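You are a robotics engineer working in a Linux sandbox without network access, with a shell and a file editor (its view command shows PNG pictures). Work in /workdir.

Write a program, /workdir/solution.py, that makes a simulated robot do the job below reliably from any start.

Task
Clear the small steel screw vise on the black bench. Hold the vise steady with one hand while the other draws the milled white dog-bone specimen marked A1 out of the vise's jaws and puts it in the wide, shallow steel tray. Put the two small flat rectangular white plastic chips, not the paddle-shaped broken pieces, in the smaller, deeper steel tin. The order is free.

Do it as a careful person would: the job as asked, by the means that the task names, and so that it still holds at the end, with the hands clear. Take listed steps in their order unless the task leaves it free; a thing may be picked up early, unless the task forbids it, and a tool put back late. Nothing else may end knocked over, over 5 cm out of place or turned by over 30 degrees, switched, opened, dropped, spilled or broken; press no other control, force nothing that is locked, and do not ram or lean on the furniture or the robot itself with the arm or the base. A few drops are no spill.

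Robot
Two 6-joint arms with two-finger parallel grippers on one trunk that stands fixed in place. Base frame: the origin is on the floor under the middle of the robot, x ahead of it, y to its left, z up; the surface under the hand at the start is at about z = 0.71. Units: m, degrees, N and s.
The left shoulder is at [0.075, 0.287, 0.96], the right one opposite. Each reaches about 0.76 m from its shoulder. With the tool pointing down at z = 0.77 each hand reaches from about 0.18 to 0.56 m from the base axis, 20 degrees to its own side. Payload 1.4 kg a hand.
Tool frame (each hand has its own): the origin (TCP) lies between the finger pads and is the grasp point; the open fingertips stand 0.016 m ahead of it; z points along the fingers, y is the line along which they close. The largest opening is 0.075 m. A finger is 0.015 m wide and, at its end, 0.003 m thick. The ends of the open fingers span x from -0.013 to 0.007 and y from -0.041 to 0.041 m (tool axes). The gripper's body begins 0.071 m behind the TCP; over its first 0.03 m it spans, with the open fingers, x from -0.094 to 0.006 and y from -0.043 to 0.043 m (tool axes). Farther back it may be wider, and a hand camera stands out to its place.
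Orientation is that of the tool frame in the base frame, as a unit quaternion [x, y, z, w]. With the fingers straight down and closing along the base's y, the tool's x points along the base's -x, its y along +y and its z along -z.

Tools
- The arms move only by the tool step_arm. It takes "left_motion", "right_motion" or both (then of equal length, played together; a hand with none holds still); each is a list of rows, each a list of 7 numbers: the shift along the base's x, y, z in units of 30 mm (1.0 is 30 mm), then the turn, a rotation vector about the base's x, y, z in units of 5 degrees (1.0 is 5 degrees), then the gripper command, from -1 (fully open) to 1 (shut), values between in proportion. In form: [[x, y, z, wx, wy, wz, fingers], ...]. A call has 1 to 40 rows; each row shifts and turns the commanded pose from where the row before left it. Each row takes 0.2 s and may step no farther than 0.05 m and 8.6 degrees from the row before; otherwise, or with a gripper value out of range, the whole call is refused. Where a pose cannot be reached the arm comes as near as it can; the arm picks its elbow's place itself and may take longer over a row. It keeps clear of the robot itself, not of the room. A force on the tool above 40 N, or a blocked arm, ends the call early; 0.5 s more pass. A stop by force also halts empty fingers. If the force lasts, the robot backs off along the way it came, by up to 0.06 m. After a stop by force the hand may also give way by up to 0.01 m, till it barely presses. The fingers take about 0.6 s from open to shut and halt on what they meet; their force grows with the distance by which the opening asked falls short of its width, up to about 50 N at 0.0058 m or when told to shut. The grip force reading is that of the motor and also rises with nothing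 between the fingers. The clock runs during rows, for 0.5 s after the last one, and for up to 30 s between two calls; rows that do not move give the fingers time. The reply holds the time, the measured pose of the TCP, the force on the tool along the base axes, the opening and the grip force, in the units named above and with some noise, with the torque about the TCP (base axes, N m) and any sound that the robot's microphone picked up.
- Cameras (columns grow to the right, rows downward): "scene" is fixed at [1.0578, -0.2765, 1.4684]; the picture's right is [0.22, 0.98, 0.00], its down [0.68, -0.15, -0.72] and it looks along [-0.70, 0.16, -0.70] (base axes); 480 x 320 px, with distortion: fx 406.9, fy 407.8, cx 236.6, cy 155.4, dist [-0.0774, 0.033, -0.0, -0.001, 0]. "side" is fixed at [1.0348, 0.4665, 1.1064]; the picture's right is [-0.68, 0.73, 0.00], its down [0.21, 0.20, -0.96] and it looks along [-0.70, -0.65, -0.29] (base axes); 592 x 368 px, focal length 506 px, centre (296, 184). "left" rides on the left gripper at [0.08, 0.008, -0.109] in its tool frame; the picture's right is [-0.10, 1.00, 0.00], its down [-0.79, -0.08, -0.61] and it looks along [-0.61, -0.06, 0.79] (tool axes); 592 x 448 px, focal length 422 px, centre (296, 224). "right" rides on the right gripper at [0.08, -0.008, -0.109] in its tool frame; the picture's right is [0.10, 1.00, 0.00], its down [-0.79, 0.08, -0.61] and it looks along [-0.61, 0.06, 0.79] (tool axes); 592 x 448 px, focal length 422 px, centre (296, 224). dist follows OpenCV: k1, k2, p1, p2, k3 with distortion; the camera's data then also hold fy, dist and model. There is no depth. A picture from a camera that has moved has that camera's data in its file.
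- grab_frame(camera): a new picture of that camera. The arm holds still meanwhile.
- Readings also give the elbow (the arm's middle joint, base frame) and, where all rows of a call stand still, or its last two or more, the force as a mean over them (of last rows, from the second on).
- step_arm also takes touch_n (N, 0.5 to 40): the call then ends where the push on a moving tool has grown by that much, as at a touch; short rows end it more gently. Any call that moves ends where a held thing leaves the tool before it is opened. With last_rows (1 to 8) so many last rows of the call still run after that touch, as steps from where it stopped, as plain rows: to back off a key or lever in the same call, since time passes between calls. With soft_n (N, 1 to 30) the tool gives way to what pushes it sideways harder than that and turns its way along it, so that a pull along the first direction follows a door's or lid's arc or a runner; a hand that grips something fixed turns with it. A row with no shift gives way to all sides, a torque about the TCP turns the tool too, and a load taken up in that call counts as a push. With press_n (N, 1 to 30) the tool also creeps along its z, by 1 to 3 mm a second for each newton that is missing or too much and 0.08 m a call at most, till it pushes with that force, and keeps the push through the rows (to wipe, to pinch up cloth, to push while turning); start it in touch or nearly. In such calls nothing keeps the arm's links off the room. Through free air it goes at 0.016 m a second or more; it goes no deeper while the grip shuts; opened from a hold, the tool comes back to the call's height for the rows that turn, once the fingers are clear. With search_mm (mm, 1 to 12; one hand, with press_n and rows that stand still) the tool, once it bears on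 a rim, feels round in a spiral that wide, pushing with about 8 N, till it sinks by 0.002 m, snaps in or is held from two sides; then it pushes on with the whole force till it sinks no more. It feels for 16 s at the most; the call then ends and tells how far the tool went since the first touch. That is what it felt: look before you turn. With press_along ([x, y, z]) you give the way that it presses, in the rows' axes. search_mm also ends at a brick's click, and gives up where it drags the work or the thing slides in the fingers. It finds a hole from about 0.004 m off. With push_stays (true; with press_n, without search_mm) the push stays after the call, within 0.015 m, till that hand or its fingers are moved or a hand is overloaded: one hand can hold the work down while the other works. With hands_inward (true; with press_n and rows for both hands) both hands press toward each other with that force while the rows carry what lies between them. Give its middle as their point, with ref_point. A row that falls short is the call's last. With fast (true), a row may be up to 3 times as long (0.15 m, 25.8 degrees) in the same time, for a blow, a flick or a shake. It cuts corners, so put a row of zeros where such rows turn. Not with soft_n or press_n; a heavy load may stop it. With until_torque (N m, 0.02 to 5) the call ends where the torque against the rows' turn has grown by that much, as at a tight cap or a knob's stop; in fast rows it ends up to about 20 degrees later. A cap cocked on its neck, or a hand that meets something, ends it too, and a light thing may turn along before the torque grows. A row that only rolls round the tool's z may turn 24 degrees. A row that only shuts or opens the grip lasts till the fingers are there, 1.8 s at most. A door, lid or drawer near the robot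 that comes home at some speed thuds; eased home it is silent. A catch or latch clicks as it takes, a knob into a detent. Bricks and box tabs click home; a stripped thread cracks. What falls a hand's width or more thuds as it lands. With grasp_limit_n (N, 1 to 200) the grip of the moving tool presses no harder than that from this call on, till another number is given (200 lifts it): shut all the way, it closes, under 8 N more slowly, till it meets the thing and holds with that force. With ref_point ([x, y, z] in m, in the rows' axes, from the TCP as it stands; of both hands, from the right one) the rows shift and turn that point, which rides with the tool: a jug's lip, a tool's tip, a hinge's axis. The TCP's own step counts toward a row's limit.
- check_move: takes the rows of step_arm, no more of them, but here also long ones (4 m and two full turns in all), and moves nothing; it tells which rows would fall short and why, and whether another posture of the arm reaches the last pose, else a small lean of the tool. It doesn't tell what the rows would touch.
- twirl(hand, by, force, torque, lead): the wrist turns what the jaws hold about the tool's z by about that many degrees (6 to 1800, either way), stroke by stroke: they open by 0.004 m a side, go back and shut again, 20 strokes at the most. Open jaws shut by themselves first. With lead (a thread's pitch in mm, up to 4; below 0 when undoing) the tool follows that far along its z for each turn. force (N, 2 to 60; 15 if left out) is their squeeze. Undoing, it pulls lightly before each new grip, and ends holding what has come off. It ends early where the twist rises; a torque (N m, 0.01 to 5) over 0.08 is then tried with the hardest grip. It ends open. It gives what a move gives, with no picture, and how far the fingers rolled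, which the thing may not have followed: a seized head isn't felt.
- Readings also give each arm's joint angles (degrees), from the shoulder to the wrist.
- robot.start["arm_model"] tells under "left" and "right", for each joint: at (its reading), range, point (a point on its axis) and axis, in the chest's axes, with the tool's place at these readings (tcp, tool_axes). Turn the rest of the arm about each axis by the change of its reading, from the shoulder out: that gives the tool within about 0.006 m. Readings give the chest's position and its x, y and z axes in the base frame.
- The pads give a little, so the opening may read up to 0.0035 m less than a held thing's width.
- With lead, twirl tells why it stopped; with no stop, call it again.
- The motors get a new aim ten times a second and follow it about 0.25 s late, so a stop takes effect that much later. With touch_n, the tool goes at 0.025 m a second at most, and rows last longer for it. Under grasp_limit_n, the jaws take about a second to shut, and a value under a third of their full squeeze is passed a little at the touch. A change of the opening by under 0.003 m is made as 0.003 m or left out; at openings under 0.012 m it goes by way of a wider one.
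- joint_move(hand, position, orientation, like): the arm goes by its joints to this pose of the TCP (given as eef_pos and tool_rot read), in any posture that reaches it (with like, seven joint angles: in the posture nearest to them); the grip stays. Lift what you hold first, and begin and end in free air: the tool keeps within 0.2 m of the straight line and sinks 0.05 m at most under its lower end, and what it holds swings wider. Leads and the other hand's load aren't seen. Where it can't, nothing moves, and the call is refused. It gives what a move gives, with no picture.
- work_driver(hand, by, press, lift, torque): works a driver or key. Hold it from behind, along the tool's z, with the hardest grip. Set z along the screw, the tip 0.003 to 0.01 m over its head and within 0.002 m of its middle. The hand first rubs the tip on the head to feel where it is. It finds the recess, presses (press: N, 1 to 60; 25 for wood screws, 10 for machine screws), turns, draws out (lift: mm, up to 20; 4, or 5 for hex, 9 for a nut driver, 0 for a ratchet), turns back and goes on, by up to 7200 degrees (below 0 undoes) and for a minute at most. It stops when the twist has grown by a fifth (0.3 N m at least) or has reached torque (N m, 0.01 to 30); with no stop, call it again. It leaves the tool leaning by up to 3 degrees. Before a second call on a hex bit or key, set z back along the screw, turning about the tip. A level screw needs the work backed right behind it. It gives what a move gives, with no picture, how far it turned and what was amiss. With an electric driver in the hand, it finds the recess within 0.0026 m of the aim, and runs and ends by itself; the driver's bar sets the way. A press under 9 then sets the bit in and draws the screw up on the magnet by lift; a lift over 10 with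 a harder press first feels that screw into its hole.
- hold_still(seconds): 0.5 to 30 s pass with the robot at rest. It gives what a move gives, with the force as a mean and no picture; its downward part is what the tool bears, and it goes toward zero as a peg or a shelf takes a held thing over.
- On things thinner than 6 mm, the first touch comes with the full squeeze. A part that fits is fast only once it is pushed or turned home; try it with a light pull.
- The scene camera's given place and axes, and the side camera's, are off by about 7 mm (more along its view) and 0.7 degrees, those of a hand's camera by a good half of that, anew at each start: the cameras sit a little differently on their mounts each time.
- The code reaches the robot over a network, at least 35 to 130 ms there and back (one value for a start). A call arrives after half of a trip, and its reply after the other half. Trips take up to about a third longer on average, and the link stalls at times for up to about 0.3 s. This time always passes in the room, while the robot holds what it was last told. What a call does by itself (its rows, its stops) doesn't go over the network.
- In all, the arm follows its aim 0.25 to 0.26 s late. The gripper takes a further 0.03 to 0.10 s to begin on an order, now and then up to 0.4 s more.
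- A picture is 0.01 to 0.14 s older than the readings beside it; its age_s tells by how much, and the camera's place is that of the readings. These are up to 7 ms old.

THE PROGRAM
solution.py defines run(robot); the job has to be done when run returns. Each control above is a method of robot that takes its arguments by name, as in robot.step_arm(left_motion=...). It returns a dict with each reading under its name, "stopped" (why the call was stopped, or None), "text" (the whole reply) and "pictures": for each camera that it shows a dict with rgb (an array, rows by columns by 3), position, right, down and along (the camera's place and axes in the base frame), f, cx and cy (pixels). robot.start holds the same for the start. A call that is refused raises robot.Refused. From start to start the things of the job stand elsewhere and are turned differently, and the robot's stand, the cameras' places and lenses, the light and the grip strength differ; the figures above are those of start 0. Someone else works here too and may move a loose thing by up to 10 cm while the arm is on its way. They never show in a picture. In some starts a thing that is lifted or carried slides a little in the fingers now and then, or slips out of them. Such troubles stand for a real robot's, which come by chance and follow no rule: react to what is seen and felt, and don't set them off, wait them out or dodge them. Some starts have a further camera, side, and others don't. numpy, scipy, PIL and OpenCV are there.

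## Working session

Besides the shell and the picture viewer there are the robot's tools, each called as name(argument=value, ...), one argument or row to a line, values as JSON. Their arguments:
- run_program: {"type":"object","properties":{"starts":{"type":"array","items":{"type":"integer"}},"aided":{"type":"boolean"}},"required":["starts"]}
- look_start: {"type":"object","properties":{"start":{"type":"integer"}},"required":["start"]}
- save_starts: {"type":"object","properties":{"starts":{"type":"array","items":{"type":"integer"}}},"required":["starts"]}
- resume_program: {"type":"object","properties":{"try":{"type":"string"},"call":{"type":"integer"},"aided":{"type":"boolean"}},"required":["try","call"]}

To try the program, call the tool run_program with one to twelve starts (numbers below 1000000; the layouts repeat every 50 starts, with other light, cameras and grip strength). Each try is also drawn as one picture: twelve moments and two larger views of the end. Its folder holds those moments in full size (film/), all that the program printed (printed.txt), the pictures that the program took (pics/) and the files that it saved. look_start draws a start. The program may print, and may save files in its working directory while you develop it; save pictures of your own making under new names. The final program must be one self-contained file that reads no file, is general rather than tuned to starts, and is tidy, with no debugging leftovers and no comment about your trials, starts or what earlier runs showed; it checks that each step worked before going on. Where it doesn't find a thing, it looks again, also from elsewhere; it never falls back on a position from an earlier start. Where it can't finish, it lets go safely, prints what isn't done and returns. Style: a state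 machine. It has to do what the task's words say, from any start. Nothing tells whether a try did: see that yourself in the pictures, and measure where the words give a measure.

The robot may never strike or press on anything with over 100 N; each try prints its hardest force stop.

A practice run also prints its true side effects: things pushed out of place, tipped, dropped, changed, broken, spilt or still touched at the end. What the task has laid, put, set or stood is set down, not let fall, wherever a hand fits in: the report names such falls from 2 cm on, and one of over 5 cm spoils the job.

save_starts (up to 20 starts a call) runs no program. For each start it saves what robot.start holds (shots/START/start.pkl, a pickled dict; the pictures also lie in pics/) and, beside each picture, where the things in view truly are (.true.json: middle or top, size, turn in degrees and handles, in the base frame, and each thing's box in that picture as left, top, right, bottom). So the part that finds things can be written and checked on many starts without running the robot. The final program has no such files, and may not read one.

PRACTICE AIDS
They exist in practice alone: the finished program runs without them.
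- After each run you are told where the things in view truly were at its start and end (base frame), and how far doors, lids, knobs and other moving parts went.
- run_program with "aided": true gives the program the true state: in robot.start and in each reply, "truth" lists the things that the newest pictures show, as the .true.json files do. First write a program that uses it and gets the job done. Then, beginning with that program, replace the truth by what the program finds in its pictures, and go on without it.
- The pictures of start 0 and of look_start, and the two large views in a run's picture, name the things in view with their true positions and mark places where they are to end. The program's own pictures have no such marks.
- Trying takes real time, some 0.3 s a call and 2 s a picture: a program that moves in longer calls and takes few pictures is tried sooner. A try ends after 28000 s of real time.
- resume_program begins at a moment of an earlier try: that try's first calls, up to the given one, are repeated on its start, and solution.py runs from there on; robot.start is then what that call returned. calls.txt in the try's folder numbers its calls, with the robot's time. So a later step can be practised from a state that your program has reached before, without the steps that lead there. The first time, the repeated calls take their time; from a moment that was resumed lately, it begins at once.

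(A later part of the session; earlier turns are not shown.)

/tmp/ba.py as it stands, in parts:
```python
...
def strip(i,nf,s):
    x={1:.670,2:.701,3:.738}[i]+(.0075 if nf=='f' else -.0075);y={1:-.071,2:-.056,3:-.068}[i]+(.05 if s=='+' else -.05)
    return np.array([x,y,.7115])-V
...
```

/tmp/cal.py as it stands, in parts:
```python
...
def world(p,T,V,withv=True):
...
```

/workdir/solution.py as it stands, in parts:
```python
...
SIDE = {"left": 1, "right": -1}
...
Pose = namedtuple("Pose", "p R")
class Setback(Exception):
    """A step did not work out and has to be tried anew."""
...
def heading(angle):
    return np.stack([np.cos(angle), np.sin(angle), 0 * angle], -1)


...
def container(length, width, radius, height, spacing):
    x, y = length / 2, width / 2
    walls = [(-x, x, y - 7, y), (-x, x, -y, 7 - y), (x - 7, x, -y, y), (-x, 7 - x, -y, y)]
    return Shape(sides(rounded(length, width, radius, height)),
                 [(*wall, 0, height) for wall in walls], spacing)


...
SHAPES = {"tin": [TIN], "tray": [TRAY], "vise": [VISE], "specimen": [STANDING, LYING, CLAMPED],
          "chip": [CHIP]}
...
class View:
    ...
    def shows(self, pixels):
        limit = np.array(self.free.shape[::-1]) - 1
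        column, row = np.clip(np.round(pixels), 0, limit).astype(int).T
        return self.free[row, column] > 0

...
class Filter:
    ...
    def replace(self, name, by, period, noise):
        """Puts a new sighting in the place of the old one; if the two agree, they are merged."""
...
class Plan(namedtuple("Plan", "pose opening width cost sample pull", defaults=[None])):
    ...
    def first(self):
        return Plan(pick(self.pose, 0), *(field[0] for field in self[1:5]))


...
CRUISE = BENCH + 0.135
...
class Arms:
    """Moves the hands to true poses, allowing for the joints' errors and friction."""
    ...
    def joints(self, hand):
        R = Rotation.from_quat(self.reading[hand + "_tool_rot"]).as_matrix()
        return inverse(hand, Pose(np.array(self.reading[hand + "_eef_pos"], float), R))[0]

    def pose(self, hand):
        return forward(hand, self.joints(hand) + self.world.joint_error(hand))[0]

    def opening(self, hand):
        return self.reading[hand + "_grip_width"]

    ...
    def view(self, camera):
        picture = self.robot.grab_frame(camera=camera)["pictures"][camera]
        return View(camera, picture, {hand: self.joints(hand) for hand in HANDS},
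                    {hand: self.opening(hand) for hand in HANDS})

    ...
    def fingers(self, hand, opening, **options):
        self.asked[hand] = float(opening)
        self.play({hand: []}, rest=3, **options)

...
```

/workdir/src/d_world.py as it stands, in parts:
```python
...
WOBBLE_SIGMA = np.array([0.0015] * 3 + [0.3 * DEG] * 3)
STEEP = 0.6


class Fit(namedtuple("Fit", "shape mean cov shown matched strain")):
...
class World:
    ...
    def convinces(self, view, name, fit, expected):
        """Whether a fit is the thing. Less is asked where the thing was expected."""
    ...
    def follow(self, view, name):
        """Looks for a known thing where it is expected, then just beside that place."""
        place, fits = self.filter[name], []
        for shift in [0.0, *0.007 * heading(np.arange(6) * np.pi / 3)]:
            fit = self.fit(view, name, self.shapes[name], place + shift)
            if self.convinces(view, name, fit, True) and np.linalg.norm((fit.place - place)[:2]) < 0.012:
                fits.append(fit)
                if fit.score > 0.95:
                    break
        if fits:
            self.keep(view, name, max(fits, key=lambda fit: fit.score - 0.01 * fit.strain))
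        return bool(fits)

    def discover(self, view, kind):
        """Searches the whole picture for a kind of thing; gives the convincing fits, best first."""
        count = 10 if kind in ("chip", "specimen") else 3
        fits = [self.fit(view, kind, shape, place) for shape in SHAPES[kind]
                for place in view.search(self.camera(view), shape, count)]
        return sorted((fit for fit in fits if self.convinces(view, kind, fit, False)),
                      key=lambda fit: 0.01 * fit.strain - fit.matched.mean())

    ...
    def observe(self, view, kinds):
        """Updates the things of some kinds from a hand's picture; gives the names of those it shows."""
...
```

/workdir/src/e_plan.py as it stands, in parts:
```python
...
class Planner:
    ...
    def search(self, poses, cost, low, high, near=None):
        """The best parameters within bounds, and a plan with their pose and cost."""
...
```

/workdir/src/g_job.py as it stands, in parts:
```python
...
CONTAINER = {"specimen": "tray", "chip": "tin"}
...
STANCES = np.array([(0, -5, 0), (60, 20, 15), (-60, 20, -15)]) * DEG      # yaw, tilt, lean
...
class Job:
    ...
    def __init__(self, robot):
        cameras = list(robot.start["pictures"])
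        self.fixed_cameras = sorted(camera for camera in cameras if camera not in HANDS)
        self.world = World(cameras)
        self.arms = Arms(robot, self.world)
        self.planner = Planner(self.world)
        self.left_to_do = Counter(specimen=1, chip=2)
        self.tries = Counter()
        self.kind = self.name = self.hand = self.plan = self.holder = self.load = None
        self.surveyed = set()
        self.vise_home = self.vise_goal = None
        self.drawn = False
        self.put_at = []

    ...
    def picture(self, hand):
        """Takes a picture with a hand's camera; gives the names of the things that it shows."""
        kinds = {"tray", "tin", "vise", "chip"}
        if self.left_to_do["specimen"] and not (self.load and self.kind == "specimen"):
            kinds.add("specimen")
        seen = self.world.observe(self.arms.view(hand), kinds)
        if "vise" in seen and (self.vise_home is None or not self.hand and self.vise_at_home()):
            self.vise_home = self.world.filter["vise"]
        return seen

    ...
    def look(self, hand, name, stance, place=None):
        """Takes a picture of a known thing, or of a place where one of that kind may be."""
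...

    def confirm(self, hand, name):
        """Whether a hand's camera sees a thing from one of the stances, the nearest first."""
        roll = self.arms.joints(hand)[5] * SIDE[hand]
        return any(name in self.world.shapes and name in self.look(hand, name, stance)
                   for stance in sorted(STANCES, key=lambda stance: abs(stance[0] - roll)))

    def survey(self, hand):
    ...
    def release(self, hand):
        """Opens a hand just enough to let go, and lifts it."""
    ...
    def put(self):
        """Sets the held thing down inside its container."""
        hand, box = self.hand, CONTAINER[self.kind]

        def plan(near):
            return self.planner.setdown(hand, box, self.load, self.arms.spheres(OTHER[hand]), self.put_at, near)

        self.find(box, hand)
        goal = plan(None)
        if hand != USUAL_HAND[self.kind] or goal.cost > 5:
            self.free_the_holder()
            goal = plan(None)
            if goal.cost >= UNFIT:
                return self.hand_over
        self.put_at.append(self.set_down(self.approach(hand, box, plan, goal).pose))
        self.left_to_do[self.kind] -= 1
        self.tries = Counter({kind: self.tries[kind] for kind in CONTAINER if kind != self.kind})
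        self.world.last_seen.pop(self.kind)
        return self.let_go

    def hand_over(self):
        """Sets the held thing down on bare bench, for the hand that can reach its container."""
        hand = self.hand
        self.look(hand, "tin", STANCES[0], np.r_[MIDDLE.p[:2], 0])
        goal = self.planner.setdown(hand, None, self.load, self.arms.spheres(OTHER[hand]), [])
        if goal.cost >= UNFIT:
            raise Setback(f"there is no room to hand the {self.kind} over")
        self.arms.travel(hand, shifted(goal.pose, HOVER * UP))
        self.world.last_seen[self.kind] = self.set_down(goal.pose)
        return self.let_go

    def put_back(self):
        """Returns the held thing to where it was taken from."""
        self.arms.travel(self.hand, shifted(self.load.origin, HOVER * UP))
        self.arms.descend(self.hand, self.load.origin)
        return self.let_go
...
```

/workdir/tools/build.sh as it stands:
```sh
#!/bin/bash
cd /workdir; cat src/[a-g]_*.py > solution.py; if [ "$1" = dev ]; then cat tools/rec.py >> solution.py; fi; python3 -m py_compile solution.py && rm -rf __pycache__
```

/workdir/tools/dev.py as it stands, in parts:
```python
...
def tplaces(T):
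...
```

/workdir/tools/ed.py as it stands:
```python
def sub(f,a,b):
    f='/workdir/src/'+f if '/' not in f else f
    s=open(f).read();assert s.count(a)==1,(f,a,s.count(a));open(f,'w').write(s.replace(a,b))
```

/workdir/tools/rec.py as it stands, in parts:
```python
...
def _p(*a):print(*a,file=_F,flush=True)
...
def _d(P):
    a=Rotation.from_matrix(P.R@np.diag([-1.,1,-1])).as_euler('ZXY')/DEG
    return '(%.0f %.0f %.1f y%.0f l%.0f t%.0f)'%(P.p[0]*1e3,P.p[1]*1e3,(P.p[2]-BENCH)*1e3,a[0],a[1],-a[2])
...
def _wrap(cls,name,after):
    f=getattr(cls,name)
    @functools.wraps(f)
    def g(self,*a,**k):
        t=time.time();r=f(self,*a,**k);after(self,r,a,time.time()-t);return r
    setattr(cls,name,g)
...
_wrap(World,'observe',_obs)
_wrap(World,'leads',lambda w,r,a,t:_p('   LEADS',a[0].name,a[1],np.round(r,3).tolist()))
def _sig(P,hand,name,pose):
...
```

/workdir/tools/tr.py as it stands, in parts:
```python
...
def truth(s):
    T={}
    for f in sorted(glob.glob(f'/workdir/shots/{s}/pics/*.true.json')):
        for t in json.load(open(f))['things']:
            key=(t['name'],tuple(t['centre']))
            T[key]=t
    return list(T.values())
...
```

run_program(
  starts=[5,55],
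  aided=true,
)

```text
start 5: the program ran to its end; ended at 1274 s after 563 calls; force stops 0; side effects: none; picture: runs/031_start5/film.png
truly, at the start (base frame, m): lower grip middle [0.607, -0.003, 0.732], turned -90.0 degrees; dog-bone specimen middle [0.695, 0.009, 0.713], turned 178.0 degrees; steel sample tray middle [0.504, -0.206, 0.727], turned -52.0 degrees; plastic offcut middle [0.534, 0.06, 0.712], turned 8.0 degrees; scrap tin middle [0.586, 0.215, 0.735], turned 97.0 degrees; plastic offcut middle [0.692, -0.015, 0.712], turned 7.0 degrees; lower grip clamp screw middle [0.629, 0.077, 0.74], turned to 480.0 degrees (shut 0.0, open 1320.0); lower grip jaw middle [0.63, 0.012, 0.739], slid to 0.002 (shut 0.0, open 0.006)
truly, at the end (base frame, m): lower grip middle [0.599, -0.018, 0.732], turned -93.0 degrees; dog-bone specimen middle [0.496, -0.189, 0.715], turned 83.0 degrees; steel sample tray middle [0.504, -0.206, 0.727], turned -52.0 degrees; plastic offcut middle [0.586, 0.213, 0.716], turned 8.0 degrees; scrap tin middle [0.586, 0.215, 0.735], turned 97.0 degrees; plastic offcut middle [0.676, -0.017, 0.725], turned 7.0 degrees
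truly, parts that move: lower grip clamp screw turns from 0 (shut) to 1320 (open) degrees: 480 at the start, 479 to 480 on the way, 479.1 at the end; lower grip jaw slides from 0 (shut) to 6 (open) mm: 2 at the start, 2 to 2 on the way, 2 at the end; green buffer plunger slides from 0 (shut) to 19 (open) mm: -0 at the start, -0 to -0 on the way, -0 at the end; first strip end turns from 0 (shut) to 90 (open) degrees: -0 at the start, -0 to -0 on the way, -0 at the end; second strip end turns from 0 (shut) to 90 (open) degrees: 0 at the start, 0 to 0 on the way, 0 at the end; blue buffer plunger slides from 0 (shut) to 19 (open) mm: -0 at the start, -0 to -0 on the way, -0 at the end; red buffer plunger slides from 0 (shut) to 19 (open) mm: -0 at the start, -0 to -0 on the way, -0 at the end; third strip end turns from 0 (shut) to 90 (open) degrees: 0 at the start, 0 to 0 on the way, 0 at the end
Setback: no chip was found.
Setback: no chip was found.
Not done: 1 chip still to be put in the tin.

start 55: the program ran to its end; ended at 846 s after 482 calls; force stops 0; side effects: none; picture: runs/031_start55/film.png
truly, at the start (base frame, m): lower grip middle [0.607, -0.003, 0.732], turned -90.0 degrees; dog-bone specimen middle [0.695, 0.009, 0.713], turned 178.0 degrees; steel sample tray middle [0.504, -0.206, 0.727], turned -52.0 degrees; plastic offcut middle [0.534, 0.06, 0.712], turned 8.0 degrees; scrap tin middle [0.586, 0.215, 0.735], turned 97.0 degrees; plastic offcut middle [0.692, -0.015, 0.712], turned 7.0 degrees; lower grip jaw middle [0.63, 0.012, 0.739], slid to 0.002 (shut 0.0, open 0.006)
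truly, at the end (base frame, m): lower grip middle [0.611, -0.015, 0.732], turned -93.0 degrees; dog-bone specimen middle [0.491, -0.191, 0.715], turned 83.0 degrees; steel sample tray middle [0.504, -0.206, 0.727], turned -52.0 degrees; plastic offcut middle [0.586, 0.215, 0.716], turned 1.0 degrees; scrap tin middle [0.586, 0.215, 0.735], turned 97.0 degrees; plastic offcut middle [0.696, -0.016, 0.712], turned 6.0 degrees
truly, parts that move: lower grip jaw slides from 0 (shut) to 6 (open) mm: 2 at the start, 2 to 2 on the way, 2 at the end; lower grip clamp screw turns from 0 (shut) to 1320 (open) degrees: 480 at the start, 479.3 to 480 on the way, 479.6 at the end; green buffer plunger slides from 0 (shut) to 19 (open) mm: -0 at the start, -0 to -0 on the way, -0 at the end; first strip end turns from 0 (shut) to 90 (open) degrees: -0 at the start, -0 to -0 on the way, 0 at the end; second strip end turns from 0 (shut) to 90 (open) degrees: 0 at the start, 0 to 0 on the way, 0 at the end; blue buffer plunger slides from 0 (shut) to 19 (open) mm: -0 at the start, -0 to -0 on the way, -0 at the end; stirrer plate heat dial turns from 270 (shut) to 0 (open) degrees: 270 at the start, 270 to 270 on the way, 270 at the end; stirrer plate stir dial turns from 0 (shut) to 180 (open) degrees: 0 at the start, 0 to 0 on the way, 0 at the end
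Setback: no chip was found.
Setback: no chip was found.
Not done: 1 chip still to be put in the tin.
```

```bash
cd /workdir && for s in 5 55; do python3 tools/sum.py 031_start$s | cut -c1-330; done
```

```text
031_start5 p3Lv p4Lv p5Lv p6Lvs p8Lv4nc p9Lvnc p10Ln p11Lvsn p12Rv19s19n21c18 p13Rvsnc p14Rvsnc p16Rc9t p17Rs4n4c4t p18Rvsnct p19Rvst4 
  slide_vise Nonel#38 p20Ls p21Lv59s5t5 p22Lvsct (510 37 39.4 y-37 l-11 t16) s1.1/1.1/1.1 w26 o46 c0.2 sp31 d(-1 0 -2) w27.4 g17 p23Rs4c4v 
  hold_vise specl#74 p24Rsc4v (510 -5 37.6 y2 l16 t38) s1.2/1.2/1.1 w26 o46 c6.6 sp126 d(-1 0 -0) w26.8 g17 
  take specl#86 p25Ls (664 44 13.9 y-10 l0 t47) s1.4/1.3/1.1 w20 o40 c5.3 sp20 d(4 -1 -1) w19.1 g17 put specl#105 p26Lt6 
  take chipl#129 p27Ln8c5v6 (522 84 14.5 y8 l0 t42) s1.2/1.2/1.0 w18 o38 c1.0 sp133 d(5 -2 -0) w17.1 g16 put chipl#149 p28Ln5 p29Ln4t4v5 p30Ln4v4 p31Lv5 p32L p33Lnvc 
  drag chipl#177 p34Lc p35Lv p36Lv4 p37Ltv p38Ltv p39Lnv p40Lt4v4 p41Rtv p42Lnv p43Rtv p44Lnv p45Lt p46Lnv p47Lv p48Ln p49Ltv p50Rt p51Lnv p52Rntv p53Ln p54Lv4 p55Ln p56Lt5v4 p57Lv p58Ltv p59Rt4 p60Lntv p61Rtv p62Lnt4v p63Lt p64Lnt4v p65Rt p66Lv4 p67Rt p68Rt p69Ln p70Ln p71Ln p72Rt p73R p74R p75Ln4 p76R p77Rt p78Ln p79Rtv4 p80Rt
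  check_vise chipl#537 p173Lt8v6 
  slide_vise chipl#540 p174Lv (514 -3 38.9 y11 l-9 t26) s1.2/1.2/1.0 w26 o46 c0.3 sp62 d(0 0 -0) w27.5 g16 
  check_vise chipl#560 p175Ltv 
  finish chipl#562
031_start55 p3Lv p4Lv p5Lv p6Lvsc p8Rv12t p9Rv4s6t4 p10Rvst p11Rvst p13Rvst p14Rvst p15Rvst p16Rvst p17Lv4s4ct4n p18Lv4cn4 p19Ln p20Lvsn p21Rv5s5c5 p22Rvscn p23Rvscn p24Rs7c7t6n8 p25Rv6s5c5t4n6 p26Rvst 
  slide_vise Nonel#54 p27Lvs (571 26 39.0 y4 l-11 t24) s1.3/1.2/1.2 w26 o46 c0.3 sp29 d(1 -1 0) w27.2 g16 p28Rs4cn5v 
  hold_vise specl#78 p29Rc p30Rsctnv56 p31Rscnv (566 -61 37.4 y34 l12 t41) s1.1/1.1/1.1 w26 o46 c4.4 sp93 d(0 0 -1) w27.2 g17 
  take specl#99 p32Ls6 (669 41 13.8 y-7 l0 t47) s1.5/1.3/1.1 w20 o40 c4.1 sp13 d(3 -1 1) w19.2 g17 put specl#116 p33Lt7 
  take chipl#140 p34Lc4n5v5 (528 85 16.2 y10 l0 t13) s1.1/1.1/1.0 w18 o38 c0.1 sp29 d(1 1 -0) w17.0 g16 put chipl#158 p35Ln5 p36Ltn p37Lnv4 p38Lt6 p39L p40Lnv p41Ltv p42Ln p43Lt p44Ltv p45Lnv4 p46Ln p47Lnv p48Ln p49Ln p50Lt4n4v4 p51Ln p52Lv p53Ltv p54Lt4nv4 p55Lnv4 p56L p57Lt6 p58Lnv4 p59Ltv p60Lnv p61L p62Lt4v p63Ln5 p64L p65Ln
  check_vise chipl#452 p168Lt8v7 
  slide_vise chipr#455 p169Rn6v5 (566 -58 38.4 y33 l11 t31) s1.2/1.3/1.2 w26 o46 c0.3 sp53 d(-2 0 -3) w27.5 g17 
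  check_vise chipr#478 p170Ltv 
  finish chipr#481
```

```bash
cd /workdir && cat > /tmp/m.py <<'E'
import sys;sys.argv=['']
exec(open('/workdir/tools/plantest.py').read().split("if __name__")[0])
R=[]
for s in range(30):
    try:T=tplaces(truth(s))
    except Exception as e:print(s,'none');continue
    v=[p for k,p in T if k=='vise'][0];C=[]
    for k,p in T:
        if k=='chip' and not any(np.hypot(*(p-q)[:2])<.01 for q in C):C.append(p)
    R+=[(s,v[0],v[1],p[0],p[1],p[0]-v[0],p[1]-v[1],np.hypot(p[0]-.06,p[1]-.3)) for p in C]
R=np.array(R);R=R[np.argsort(-R[:,-1])];print(len(R));print(np.round(R[:12],3));print(R[:,5].min(),R[:,5].max(),R[:,6].min(),R[:,6].max())
E
python3 /tmp/m.py; grep -B8 "STATE drag" runs/031_start5/dev.txt | grep -E "PLAN|PIC"| cut -c1-160; awk '/STATE drag/{n++} n==1' runs/031_start5/dev.txt | sed -n 2,22p | cut -c1-130
```

```text
60
[[ 5.     0.607 -0.003  0.692 -0.015  0.085 -0.012  0.706]
 [25.     0.557 -0.053  0.624 -0.012  0.067  0.041  0.645]
 [14.     0.557 -0.003  0.65   0.195  0.093  0.198  0.599]
 [26.     0.557  0.047  0.636  0.252  0.079  0.205  0.578]
 [16.     0.557 -0.053  0.597  0.097  0.04   0.15   0.574]
 [ 1.     0.507 -0.003  0.58   0.075  0.073  0.078  0.567]
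 [21.     0.557 -0.003  0.59   0.105  0.033  0.108  0.565]
 [ 3.     0.557  0.047  0.598  0.131  0.041  0.084  0.564]
 [19.     0.557 -0.003  0.59   0.108  0.033  0.111  0.564]
 [ 2.     0.557 -0.003  0.591  0.116  0.034  0.119  0.562]
 [ 8.     0.557  0.047  0.603  0.188  0.046  0.141  0.554]
 [17.     0.507 -0.053  0.581  0.147  0.074  0.2    0.543]]
-0.16500000000000004 0.09299999999999997 -0.013999999999999999 0.238
   PIC 32 #175 left -tin -tray -vise  0.4s
   PIC 33 #177 left tin[574 243 99]i2e(-12 28 2) -tray vise[545 -2 3]i2e(0 26 3) chip 2[691 18 9]e(-1 33 2)  0.3s
   PLAN grip left chip 2 (671 17 12.6 y-2 l-0 t54) s1.7/1.6/1.5 w18 o37 c54.4 sp17 0.5s
   PLAN drag left chip 2 (678 20 21.3 y-53 l21 t47) s1.7/1.6/1.5 w[-44.   5.] o0 c7.9 sp17 1.6s
   PLAN grip right chip 2 (672 14 12.4 y14 l0 t55) s2.1/2.2/1.4 w18 o34 c56.2 sp14 0.6s
   PLAN drag left chip 2 (678 20 21.3 y-53 l21 t46) s1.7/1.6/1.5 w[-45.   5.] o0 c7.9 sp17 1.6s
      #178 323s l n15 d[ 111.2 -123.8   -0.1] -> (679 23 136.2 y-53 l22 t46) w0.0 g40 F[-4.  2.  2.]  
      #179 324s l n6 d[ -0.8  -2.8 -64.7] -> (679 19 75.3 y-53 l22 t47) w0.0 g40 F[-4.  2.  2.]  
      #180 326s l n3 d[-1.1  1.3 -4.1] -> (678 19 69.8 y-53 l21 t46) w0.0 g40 F[-1.  0.  1.]  
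   PIC 34 #181 left -tin -tray -vise chip 2[693 16 9]i2e(1 31 2)  0.3s
   PLAN drag left chip 2 (679 19 21.3 y-53 l21 t46) s1.3/1.5/1.2 w[-46.   6.] o0 c8.2 sp15 1.6s
      #182 329s l n3 d[ 1.4 -1.2  2.7] -> (679 19 69.9 y-54 l22 t46) w0.0 g39 F[-9.  4.  1.]  
      #183 330s l n2 d[  0.4  -0.1 -15. ] -> (677 19 51.6 y-53 l21 t46) w0.0 g40 F[-6.  3.  2.]  
      #184 331s l n2 d[  2.2  -0.5 -11.9] -> (679 18 40.7 y-53 l21 t46) w0.0 g39 F[-8.  4.  2.]  
      #185 332s l n2 d[-0.1  0.6 -7.7] -> (681 18 34.0 y-53 l21 t47) w0.0 g40 F[ 6. -2.  0.]  
      #186 333s l n2 d[-1.5  1.1 -5.2] -> (679 18 29.9 y-53 l21 t47) w0.0 g40 F[-3.  0.  1.]  
      #187 334s l n2 d[ 0.1  0.4 -4.1] -> (679 19 26.8 y-53 l21 t46) w0.0 g40 F[-9.  4.  2.]  
      #188 335s l n2 d[ 0.6  0.2 -4. ] -> (679 19 22.7 y-53 l21 t46) w0.0 g39 F[-9.  4.  2.]  
      #189 336s l n2 d[ 0.3 -0.6 -4. ] -> (680 18 19.6 y-53 l21 t46) w0.0 g40 F[-9.  4.  3.]  
      #190 337s l n2 d[-0.6  0.4 -4. ] -> (681 18 18.5 y-53 l21 t46) w0.0 g40 F[-8.  4.  2.]  
      #191 338s l n2 d[-1.1  0.6 -4. ] -> (682 17 18.5 y-53 l22 t47) w0.0 g39 F[ 4. -1.  1.]  
      #192 339s l n2 d[-2.8  1.9 -0.2] -> (683 18 18.6 y-53 l22 t47) w0.0 g39 F[ 4. -2.  1.]  
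      #193 340s l n2 d[-3.8  1.1 -0.3] -> (682 18 18.7 y-53 l22 t47) w0.0 g40 F[ 4. -2. -1.]  
      #194 341s l n2 d[-2.4  0.6 -4.2] -> (681 18 18.1 y-53 l22 t47) w0.0 g39 F[ 3. -3.  0.]  
      #195 344s l n12 d[-46.9   7.9  -0.5] -> (637 26 15.4 y-53 l22 t47) w0.0 g39 F[ 7. -2. -1.]  
STATE let_go chip 2 left #195
```

```bash
cd /workdir && grep -H SETBACK runs/0{16,17,18,19,20,21,22,23,24,30,31}_*/dev.txt 2>/dev/null | sed -E 's#runs/##; s#/dev.txt:SETBACK##' | cut -c1-110 | sort -k2 | awk '{k=$0; sub(/^[^ ]+ /,"",k); n[k]++; r[k]=r[k]" "$1} END{for(k in n)print n[k],k," :",substr(r[k],1,120)}' | sort -rn; python3 - <<'E'
import re,glob
for f in sorted(glob.glob('/workdir/runs/0[23]*/dev.txt')):
    bad=[]
    for l in open(f):
        if l.strip().startswith('PIC'):
            v=re.search(r'(vise|tin|tray)\[[^]]*\](i\d+)?e\((-?\d+) (-?\d+)',l)
            for m in re.finditer(r'chip \d+\[([^]]*)\](i\d+)?e\((-?\d+) (-?\d+)',l):
                if (int(m[3])**2+int(m[4])**2)**.5>45:bad.append((l.split()[1],m[1],m[3],m[4]))
    if bad:print(f.split('/')[-2],bad[:5])
E
```

```text
9 no chip was found  :  016_start3 024_start5 024_start5 030_start5 030_start5 031_start5 031_start5 031_start55 031_start55
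2 the left hand has no way to the vise  :  021_start9 023_start18
2 the chip is no longer where it was  :  024_start27 024_start27
1 the specimen is no longer where it was  :  022_start10
1 the right hand's fingers did not close on the specimen  :  024_start24
1 the left hand's fingers did not close on the chip  :  016_start3
1 a move was stopped in row 2 (right hand): the force on the tool passed its limit at 45 N (the read  :  022_start10
```

```bash
cd /workdir && python3 - <<'E'
exec(open('/workdir/tools/ed.py').read())
sub('d_world.py','''STEEP = 0.6
''','''STEEP = 0.6
BESIDE = np.vstack([np.zeros(3), 0.007 * heading(np.arange(6) * np.pi / 3)])
''')
sub('d_world.py','for shift in [0.0, *0.007 * heading(np.arange(6) * np.pi / 3)]:','for shift in BESIDE:')
sub('d_world.py','''    def discover(self''','''    def shows(self, view, kind, place):
        """Whether a picture shows a kind of thing at about a place, be that in a container."""
        fits = (self.fit(view, kind, shape, place + shift) for shift in BESIDE for shape in SHAPES[kind])
        return any(self.convinces(view, kind, fit, True) for fit in fits)

    def discover(self''')
sub('g_job.py','''        if self.left_to_do["specimen"] and not (self.load and self.kind == "specimen"):
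            kinds.add("specimen")
        seen = self.world.observe(self.arms.view(hand), kinds)''','''        if self.left_to_do["specimen"] and not (self.load and self.kind == "specimen"):
            kinds.add("specimen")
        self.view = self.arms.view(hand)
        seen = self.world.observe(self.view, kinds)''')
sub('g_job.py','self.holder = self.load = None','self.holder = self.load = self.view = None')
sub('g_job.py','''    def confirm(self, hand, name):
        """Whether a hand's camera sees a thing from one of the stances, the nearest first."""
        roll = self.arms.joints(hand)[5] * SIDE[hand]
        return any(name in self.world.shapes and name in self.look(hand, name, stance)
                   for stance in sorted(STANCES, key=lambda stance: abs(stance[0] - roll)))
''','''    def stances(self, hand):
        """The stances, the one nearest to the hand's first."""
        roll = self.arms.joints(hand)[5] * SIDE[hand]
        return sorted(STANCES, key=lambda stance: abs(stance[0] - roll))

    def confirm(self, hand, name):
        """Whether a hand's camera sees a thing from one of the stances."""
        return any(name in self.world.shapes and name in self.look(hand, name, stance)
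                   for stance in self.stances(hand))
''')
sub('g_job.py','''        self.world.last_seen.pop(self.kind)
        return self.let_go
''','''        self.world.last_seen.pop(self.kind)
        self.release(hand)
        return self.inspect

    def inspect(self):
        """Looks for the thing in its container. Where it does not show against the bright steel,
        it counts as put there unless it has turned up on the bench."""
        kind, place = self.kind, self.put_at[-1]
        for stance in self.stances(self.hand):
            if self.look(self.hand, kind, stance, place) and self.world.shows(self.view, kind, place):
                return self.let_go
        for fit in self.world.discover(self.view, kind)[self.left_to_do[kind]:]:
            if 0.05 < np.linalg.norm((fit.place - place)[:2]) < 0.2:
                self.left_to_do[kind] += 1
                raise Setback(f"the {kind} lies beside the {CONTAINER[kind]}")
        print(f"The {kind} was set down in the {CONTAINER[kind]}, but no picture shows it there.")
        return self.let_go
''')
s=open('tools/rec.py').read()
if 'shows' not in s:
    s=s.replace("_wrap(World,'leads'","_wrap(World,'shows',lambda w,r,a,t:_p('   SHOWS',a[1],r,np.round(a[2],3)))\n_wrap(World,'leads'")
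open('tools/rec.py','w').write(s)
open('tools/fault.py','w').write('''

# ---- fault injection: drop the load once per kind
import random
_dropped=set();_rnd=random.Random()
_slide=Arms.slide
def _faulty(A,hand,goal,*a,**k):
    job=_S['job']
    if job.load and hand==job.hand and job.kind not in _dropped and A.pose(hand).p[2]>CRUISE-0.02 and np.linalg.norm(goal.p-A.pose(hand).p)>0.08:
        _dropped.add(job.kind);s=A.pose(hand);u=_rnd.uniform(0.0,0.5)
        _slide(A,hand,Pose(s.p+u*(goal.p-s.p),s.R),0.8)
        _p('DROP',job.kind,_d(A.pose(hand)));A.fingers(hand,A.opening(hand)+0.008);A.fingers(hand,0.0)
    return _slide(A,hand,goal,*a,**k)
Arms.slide=_faulty
''')
E
tools/build.sh dev; cat tools/fault.py >> solution.py
```

```text
(no output)
```

run_program(
  starts=[51,52,63,69],
  aided=true,
)

```text
start 51: the program ran to its end; ended at 404 s after 258 calls; force stops 0; side effects: none; picture: runs/032_start51/film.png
truly, at the start (base frame, m): lower grip middle [0.507, -0.003, 0.732], turned -90.0 degrees; dog-bone specimen middle [0.594, -0.001, 0.721], turned -94.0 degrees; steel sample tray middle [0.469, -0.177, 0.727], turned 149.0 degrees; plastic offcut middle [0.383, 0.119, 0.712], turned 120.0 degrees; scrap tin middle [0.478, 0.285, 0.735], turned 146.0 degrees; plastic offcut middle [0.58, 0.075, 0.712], turned -95.0 degrees; lower grip clamp screw middle [0.529, 0.077, 0.74], turned to 480.0 degrees (shut 0.0, open 1320.0); lower grip jaw middle [0.53, 0.012, 0.739], slid to 0.002 (shut 0.0, open 0.006); green buffer plunger middle [0.63, 0.137, 0.764], slid to -0.0 (shut 0.0, open 0.019); red buffer plunger middle [0.638, 0.25, 0.764], slid to -0.0 (shut 0.0, open 0.019); spring buffer middle [0.63, 0.137, 0.73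], turned -68.0 degrees; blue buffer plunger middle [0.658, 0.197, 0.764], slid to -0.0 (shut 0.0, open 0.019); spent specimen piece middle [0.615, 0.075, 0.711], turned 180.0 degrees; spring buffer middle [0.638, 0.25, 0.73], turned -104.0 degrees; spring buffer middle [0.658, 0.197, 0.73], turned -81.0 degrees; spent specimen piece middle [0.65, 0.085, 0.711], turned 5.0 degrees
truly, at the end (base frame, m): lower grip middle [0.506, -0.003, 0.732], turned -91.0 degrees; dog-bone specimen middle [0.441, -0.179, 0.715], turned 6.0 degrees; steel sample tray middle [0.469, -0.177, 0.727], turned 149.0 degrees; plastic offcut middle [0.497, 0.269, 0.718], turned -115.0 degrees; scrap tin middle [0.478, 0.285, 0.735], turned 146.0 degrees; plastic offcut middle [0.478, 0.289, 0.716], turned -49.0 degrees
truly, parts that move: lower grip clamp screw turns from 0 (shut) to 1320 (open) degrees: 480 at the start, 480 to 480.3 on the way, 480.3 at the end; lower grip jaw slides from 0 (shut) to 6 (open) mm: 2 at the start, 2 to 2 on the way, 2 at the end; green buffer plunger slides from 0 (shut) to 19 (open) mm: -0 at the start, -0 to -0 on the way, -0 at the end; red buffer plunger slides from 0 (shut) to 19 (open) mm: -0 at the start, -0 to -0 on the way, -0 at the end; blue buffer plunger slides from 0 (shut) to 19 (open) mm: -0 at the start, -0 to -0 on the way, -0 at the end; first strip end turns from 0 (shut) to 90 (open) degrees: 0 at the start, 0 to 0 on the way, -0 at the end; second strip end turns from 0 (shut) to 90 (open) degrees: 0 at the start, 0 to 0 on the way, 0 at the end; small spanner jaw slides from 0 (shut) to 12 (open) mm: -0 at the start, -0 to -0 on the way, -0 at the end
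Setback: the specimen is no longer in the fingers.
Setback: the chip is no longer in the fingers.

start 52: the program ran to its end; ended at 411 s after 258 calls; force stops 0; side effects: none; picture: runs/032_start52/film.png
truly, at the start (base frame, m): lower grip middle [0.557, -0.003, 0.732], turned -90.0 degrees; dog-bone specimen middle [0.644, -0.001, 0.721], turned -94.0 degrees; steel sample tray middle [0.457, -0.261, 0.727], turned -130.0 degrees; plastic offcut middle [0.463, -0.009, 0.712], turned -76.0 degrees; scrap tin middle [0.538, 0.317, 0.735], turned -16.0 degrees; plastic offcut middle [0.591, 0.116, 0.712], turned 19.0 degrees; lower grip clamp screw middle [0.579, 0.077, 0.74], turned to 480.0 degrees (shut 0.0, open 1320.0); lower grip jaw middle [0.58, 0.012, 0.739], slid to 0.002 (shut 0.0, open 0.006); green buffer plunger middle [0.68, 0.137, 0.764], slid to -0.0 (shut 0.0, open 0.019); red buffer plunger middle [0.688, 0.25, 0.764], slid to -0.0 (shut 0.0, open 0.019); spring buffer middle [0.68, 0.137, 0.73], turned -68.0 degrees; blue buffer plunger middle [0.708, 0.197, 0.764], slid to -0.0 (shut 0.0, open 0.019); spent specimen piece middle [0.665, 0.075, 0.711], turned 180.0 degrees; spring buffer middle [0.688, 0.25, 0.73], turned -104.0 degrees; spring buffer middle [0.708, 0.197, 0.73], turned -81.0 degrees; aluminium strip middle [0.67, 0.004, 0.711], turned -90.0 degrees
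truly, at the end (base frame, m): lower grip middle [0.558, -0.002, 0.732], turned -92.0 degrees; dog-bone specimen middle [0.436, -0.262, 0.715], turned -160.0 degrees; steel sample tray middle [0.457, -0.261, 0.727], turned -130.0 degrees; plastic offcut middle [0.559, 0.31, 0.716], turned 73.0 degrees; scrap tin middle [0.538, 0.317, 0.735], turned -16.0 degrees; plastic offcut middle [0.524, 0.312, 0.716], turned -29.0 degrees; small hex key middle [0.452, 0.784, 0.712], turned -95.0 degrees
truly, parts that move: lower grip clamp screw turns from 0 (shut) to 1320 (open) degrees: 480 at the start, 479.9 to 480 on the way, 479.9 at the end; lower grip jaw slides from 0 (shut) to 6 (open) mm: 2 at the start, 2 to 2 on the way, 2 at the end; green buffer plunger slides from 0 (shut) to 19 (open) mm: -0 at the start, -0 to -0 on the way, -0 at the end; red buffer plunger slides from 0 (shut) to 19 (open) mm: -0 at the start, -0 to -0 on the way, -0 at the end; blue buffer plunger slides from 0 (shut) to 19 (open) mm: -0 at the start, -0 to -0 on the way, -0 at the end; first strip end turns from 0 (shut) to 90 (open) degrees: 0 at the start, 0 to 0 on the way, -0 at the end; small spanner jaw slides from 0 (shut) to 12 (open) mm: -0 at the start, -0 to -0 on the way, -0 at the end; second strip end turns from 0 (shut) to 90 (open) degrees: 0 at the start, 0 to 0 on the way, 0 at the end
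Setback: the specimen is no longer in the fingers.
Setback: the chip is no longer in the fingers.

start 63: the program ran to its end; ended at 795 s after 490 calls; force stops 0; side effects: offcut on the floor; picture: runs/032_start63/film.png
truly, at the start (base frame, m): lower grip middle [0.557, -0.003, 0.732], turned -90.0 degrees; dog-bone specimen middle [0.644, -0.001, 0.721], turned -94.0 degrees; steel sample tray middle [0.526, -0.291, 0.727], turned -97.0 degrees; plastic offcut middle [0.397, 0.04, 0.712], turned 49.0 degrees; scrap tin middle [0.519, 0.243, 0.735], turned -75.0 degrees; plastic offcut middle [0.529, 0.113, 0.712], turned -126.0 degrees; lower grip jaw middle [0.58, 0.012, 0.739], slid to 0.002 (shut 0.0, open 0.006); lower grip clamp screw middle [0.579, 0.077, 0.74], turned to 480.0 degrees (shut 0.0, open 1320.0); green buffer plunger middle [0.68, 0.137, 0.764], slid to -0.0 (shut 0.0, open 0.019)
truly, at the end (base frame, m): lower grip middle [0.557, -0.003, 0.732], turned -89.0 degrees; dog-bone specimen middle [0.514, -0.298, 0.715], turned -139.0 degrees; steel sample tray middle [0.526, -0.291, 0.727], turned -97.0 degrees; plastic offcut middle [0.395, 0.166, 0.002], turned 101.0 degrees; scrap tin middle [0.519, 0.243, 0.735], turned -75.0 degrees; plastic offcut middle [0.518, 0.243, 0.716], turned -168.0 degrees
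truly, parts that move: lower grip jaw slides from 0 (shut) to 6 (open) mm: 2 at the start, 2 to 2 on the way, 2 at the end; lower grip clamp screw turns from 0 (shut) to 1320 (open) degrees: 480 at the start, 479.5 to 480 on the way, 479.5 at the end; green buffer plunger slides from 0 (shut) to 19 (open) mm: -0 at the start, -0 to -0 on the way, -0 at the end; small spanner jaw slides from 0 (shut) to 12 (open) mm: -0 at the start, -0 to -0 on the way, -0 at the end; first strip end turns from 0 (shut) to 90 (open) degrees: 0 at the start, 0 to 0 on the way, -0 at the end; second strip end turns from 0 (shut) to 90 (open) degrees: 0 at the start, 0 to 0 on the way, 0 at the end; blue buffer plunger slides from 0 (shut) to 19 (open) mm: -0 at the start, -0 to -0 on the way, -0 at the end; red buffer plunger slides from 0 (shut) to 19 (open) mm: -0 at the start, -0 to -0 on the way, -0 at the end
Setback: the specimen is no longer in the fingers.
Setback: the chip is no longer in the fingers.
Setback: no chip was found.
Setback: no chip was found.
Not done: 1 chip still to be put in the tin.

start 69: the program ran to its end; ended at 462 s after 272 calls; force stops 0; side effects: none; picture: runs/032_start69/film.png
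truly, at the start (base frame, m): lower grip middle [0.557, -0.003, 0.732], turned -90.0 degrees; dog-bone specimen middle [0.644, -0.001, 0.721], turned -94.0 degrees; steel sample tray middle [0.519, -0.194, 0.727], turned 159.0 degrees; plastic offcut middle [0.436, 0.061, 0.712], turned 51.0 degrees; scrap tin middle [0.43, 0.232, 0.735], turned 60.0 degrees; plastic offcut middle [0.59, 0.108, 0.712], turned -72.0 degrees; lower grip jaw middle [0.58, 0.012, 0.739], slid to 0.002 (shut 0.0, open 0.006); lower grip clamp screw middle [0.579, 0.077, 0.74], turned to 480.0 degrees (shut 0.0, open 1320.0); green buffer plunger middle [0.68, 0.137, 0.764], slid to -0.0 (shut 0.0, open 0.019); red buffer plunger middle [0.688, 0.25, 0.764], slid to -0.0 (shut 0.0, open 0.019); spring buffer middle [0.68, 0.137, 0.73], turned -68.0 degrees; spring buffer middle [0.688, 0.25, 0.73], turned -104.0 degrees; blue buffer plunger middle [0.708, 0.197, 0.764], slid to -0.0 (shut 0.0, open 0.019); first strip end middle [0.67, -0.046, 0.711], turned to 0.0 degrees (shut 0.0, open 90.0); aluminium strip middle [0.67, 0.004, 0.711], turned -90.0 degrees; spent specimen piece middle [0.665, 0.075, 0.711], turned 180.0 degrees
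truly, at the end (base frame, m): lower grip middle [0.557, -0.003, 0.732], turned -89.0 degrees; dog-bone specimen middle [0.497, -0.2, 0.715], turned 24.0 degrees; steel sample tray middle [0.519, -0.194, 0.727], turned 159.0 degrees; plastic offcut middle [0.429, 0.233, 0.716], turned -26.0 degrees; scrap tin middle [0.43, 0.232, 0.735], turned 60.0 degrees; plastic offcut middle [0.45, 0.249, 0.716], turned -20.0 degrees
truly, parts that move: lower grip jaw slides from 0 (shut) to 6 (open) mm: 2 at the start, 2 to 2 on the way, 2 at the end; lower grip clamp screw turns from 0 (shut) to 1320 (open) degrees: 480 at the start, 480 to 480 on the way, 480 at the end; green buffer plunger slides from 0 (shut) to 19 (open) mm: -0 at the start, -0 to -0 on the way, -0 at the end; red buffer plunger slides from 0 (shut) to 19 (open) mm: -0 at the start, -0 to -0 on the way, -0 at the end; blue buffer plunger slides from 0 (shut) to 19 (open) mm: -0 at the start, -0 to -0 on the way, -0 at the end; first strip end turns from 0 (shut) to 90 (open) degrees: 0 at the start, 0 to 0 on the way, 0 at the end; small spanner jaw slides from 0 (shut) to 12 (open) mm: -0 at the start, -0 to -0 on the way, -0 at the end; second strip end turns from 0 (shut) to 90 (open) degrees: 0 at the start, 0 to 0 on the way, 0 at the end
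Setback: the specimen is no longer in the fingers.
Setback: the chip is no longer in the fingers.
```

```bash
cd /workdir && for s in 51 52 63 69; do python3 tools/sum.py 032_start$s | sed -E 's/ s[0-9.]+\/[0-9.]+\/[0-9.]+//' | tail -n +2 | cut -c1-260; grep -E "DROP|SHOWS" runs/032_start$s/dev.txt | tr '\n' ';'; echo; done
```

```text
  hold_vise specr#35 p18Lvs (528 45 39.3 y88 l-3 t-41) w30 o49 c3.3 sp28 d(-1 0 -2) w29.8 g17 
  take specr#49 p19Rvs (578 -11 18.3 y-2 l8 t32) w2 o22 c2.3 sp37 d(-3 -1 0) w1.6 g20 put specr#68 (423 -192 25.9 y12 l0 t32) s1.4/1.4/0.8 w0 o0 c0.0 sp245 d(103 125 112) w0.0 g46 p20Rt !!the specimen is no longer in the fingers!! p21Rv5t4c4ncs 
  take specr#94 p22Rvts (521 -99 16.1 y-10 l0 t12) w20 o37 c0.7 sp38 d(1 2 2) w19.2 g17 put specr#112 p23Rvt p24Rvtcnc 
  take chipl#131 p25Lcc (382 115 16.0 y-64 l0 t-1) w18 o38 c0.1 sp126 d(0 -1 1) w17.3 g16 put chipl#151 (476 275 28.5 y48 l4 t12) s1.6/1.6/1.0 w0 o0 c0.2 sp112 d(-74 -130 108) w0.0 g45 p26Ln5 !!the chip is no longer in the fingers!! 
  take chipl#173 p27Lc5 (573 67 15.9 y-0 l0 t29) w30 o50 c0.9 sp43 d(3 -1 3) w29.4 g17 put chipl#192 p28Ln p29Ln p30Lv p31Ln p32Lvc 
  take chipl#217 p33Lc (401 143 16.0 y-64 l0 t-1) w18 o38 c0.1 sp123 d(2 -1 1) w17.3 g16 put chipl#236 p34Ln p35Ln 
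  check_vise chipl#255 p36Lv5t5 
  finish chipl#257
DROP specimen (528 -66 138.8 y-3 l8 t31);   SHOWS specimen True [ 0.46  -0.183 -3.073];DROP chip (402 145 136.8 y-64 l0 t-0);   SHOWS chip True [0.48  0.285 2.27 ];   SHOWS chip True [ 0.498  0.268 -2.012];
  hold_vise specr#38 p20Lv5c6c4s7 (580 71 41.0 y93 l-1 t-42) w30 o50 c6.1 sp25 d(0 0 -0) w30.2 g20 
  take specr#51 p21Rv7s9 (636 19 19.3 y7 l13 t43) w2 o22 c5.3 sp16 d(0 0 0) w1.7 g22 put specr#66 (435 -253 27.3 y10 l0 t42) s1.4/1.6/0.8 w0 o0 c0.0 sp176 d(150 204 110) w0.0 g39 p22Rvt !!the specimen is no longer in the fingers!! p23Rt5 p24Rvct p25Rts 
  take specr#97 p26Rs (578 -104 16.3 y-17 l0 t24) w20 o40 c0.3 sp28 d(5 1 1) w19.0 g16 put specr#115 p27Rvt p28Rt 
  take chipl#134 p29Lv4c (465 6 16.1 y-74 l0 t9) w18 o38 c0.1 sp29 d(1 -2 3) w17.1 g18 put chipl#153 (532 331 28.4 y73 l1 t14) s1.7/1.7/1.0 w0 o0 c0.2 sp64 d(-33 -169 104) w0.0 g39 p30Ln4 !!the chip is no longer in the fingers!! 
  take chipl#172 p31Lc (587 140 16.4 y98 l0 t-19) w30 o50 c1.6 sp23 d(1 -1 2) w29.1 g19 put chipl#191 p32Ln p33Ln p34Lv p35Lvnc 
  take chipl#215 p36Lc (499 163 16.0 y-81 l0 t-1) w18 o38 c0.1 sp53 d(1 0 1) w17.1 g19 put chipl#233 p37Ln p38Ln p39Ln 
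  check_vise chipl#255 p40Lv 
  finish chipl#257
DROP specimen (586 -50 138.2 y7 l13 t42);   SHOWS specimen True [ 0.471 -0.242 -2.843];DROP chip (499 162 133.3 y-73 l0 t9);   SHOWS chip True [ 0.514  0.334 -0.436];   SHOWS chip False [ 0.543  0.329 -1.798];   SHOWS chip True [ 0.543  0.329 -1.798];
  hold_vise specr#38 p20Lv6s4 (583 42 43.7 y90 l-4 t-37) w30 o50 c6.4 sp23 d(-1 0 -2) w30.4 g16 
  take specr#52 p21Rvs (635 -16 18.0 y7 l12 t40) w2 o22 c4.8 sp21 d(-2 -1 -1) w1.7 g20 put specr#72 (491 -321 25.7 y35 l1 t37) s1.4/1.7/0.8 w0 o0 c0.0 sp188 d(107 232 113) w0.0 g45 p22Rvct !!the specimen is no longer in the fingers!! p23Rts 
  take specr#99 p24Rvns (591 -165 16.3 y45 l-0 t23) w20 o40 c0.3 sp36 d(5 2 1) w19.1 g16 put specr#116 p25Rv4cn4t p26Rvt 
  take chipl#135 p27Lc4 (400 37 16.0 y46 l0 t-2) w18 o38 c0.2 sp97 d(-1 -1 2) w17.2 g17 put chipl#154 (521 230 28.8 y13 l-0 t11) s1.8/1.6/1.2 w0 o0 c0.2 sp73 d(-119 -193 109) w0.0 g44 p28Lcn !!the chip is no longer in the fingers!! 
  take chipl#173 p29Lcn (534 104 16.2 y51 l0 t14) w18 o38 c0.3 sp27 d(1 0 3) w17.2 g17 put chipl#192 p30Ln p31Lvn p32Lvn p33Lvn p34L p35Ln p36Lv4 p37Lv p38Ln p39L p40Lv p41Lvn p42Ln p43Ln p44Ln p45Ln p46Lv p47Ln p48Lvn p49Lv p50Lv5n4 p51Lv4n p52L p53Lvn p54L p
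  check_vise chipl#486 p164Lv5t5 
  finish chipl#489
DROP specimen (599 -89 138.5 y7 l12 t39);   SHOWS specimen True [ 0.525 -0.294  0.805];DROP chip (402 37 138.0 y46 l0 t-2);   SHOWS chip True [0.527 0.235 0.186];
  hold_vise specr#43 p21Lvccs4 (577 65 41.0 y92 l1 t-43) w30 o50 c5.3 sp25 d(-1 1 -2) w30.0 g19 
  take specr#57 p22Rv4s6 (630 11 18.9 y5 l13 t41) w2 o22 c4.0 sp19 d(1 1 -0) w1.5 g21 put specr#72 (486 -194 26.1 y15 l0 t40) s1.6/1.2/0.8 w0 o0 c0.0 sp216 d(125 179 113) w0.0 g38 p23Rvt !!the specimen is no longer in the fingers!! p24Rvt p25Rvt p26Rts 
  take specr#103 p27Rvs (596 -87 16.0 y-3 l0 t28) w20 o40 c0.4 sp27 d(5 1 1) w19.2 g19 put specr#123 p28Rvt p29Rvtcn 
  take chipl#143 p30Lvc (434 73 16.0 y51 l0 t-2) w18 o38 c0.2 sp88 d(0 -1 0) w17.4 g18 put chipl#165 (419 242 28.0 y-25 l-2 t13) s1.4/1.5/0.8 w0 o0 c0.2 sp179 d(15 -160 106) w0.0 g38 p31Lvtnc !!the chip is no longer in the fingers!! 
  take chipl#185 p32Lvc (431 81 16.0 y41 l0 t-2) w18 o38 c0.1 sp87 d(-1 -1 1) w17.0 g18 put chipl#203 p33Ltn p34Lc4n p35Lvn p36Lcn 
  take chipl#227 p37Lv5c4 (584 131 14.4 y-75 l0 t43) w18 o38 c1.1 sp53 d(1 -2 1) w17.0 g18 put chipl#246 p38Lv5n p39Lv4n4 p40Lvn p41Ln 
  check_vise chipl#269 p42Lv6t8 
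  finish chipl#271
DROP specimen (612 -15 139.8 y5 l13 t42);   SHOWS specimen True [ 0.522 -0.183  0.251];DROP chip (433 81 134.5 y51 l0 t-1);   SHOWS chip False [ 0.425  0.242 -0.441];   SHOWS chip False [ 0.425  0.242 -0.441];   SHOWS chip True [ 0.425  0.242 -0.441];   SHOWS chip False [0.438 0.26  2.855];   SHOWS chip False [0.438 0.26  2.855];   SHOWS chip True [0.438 0.26  2.855];
```

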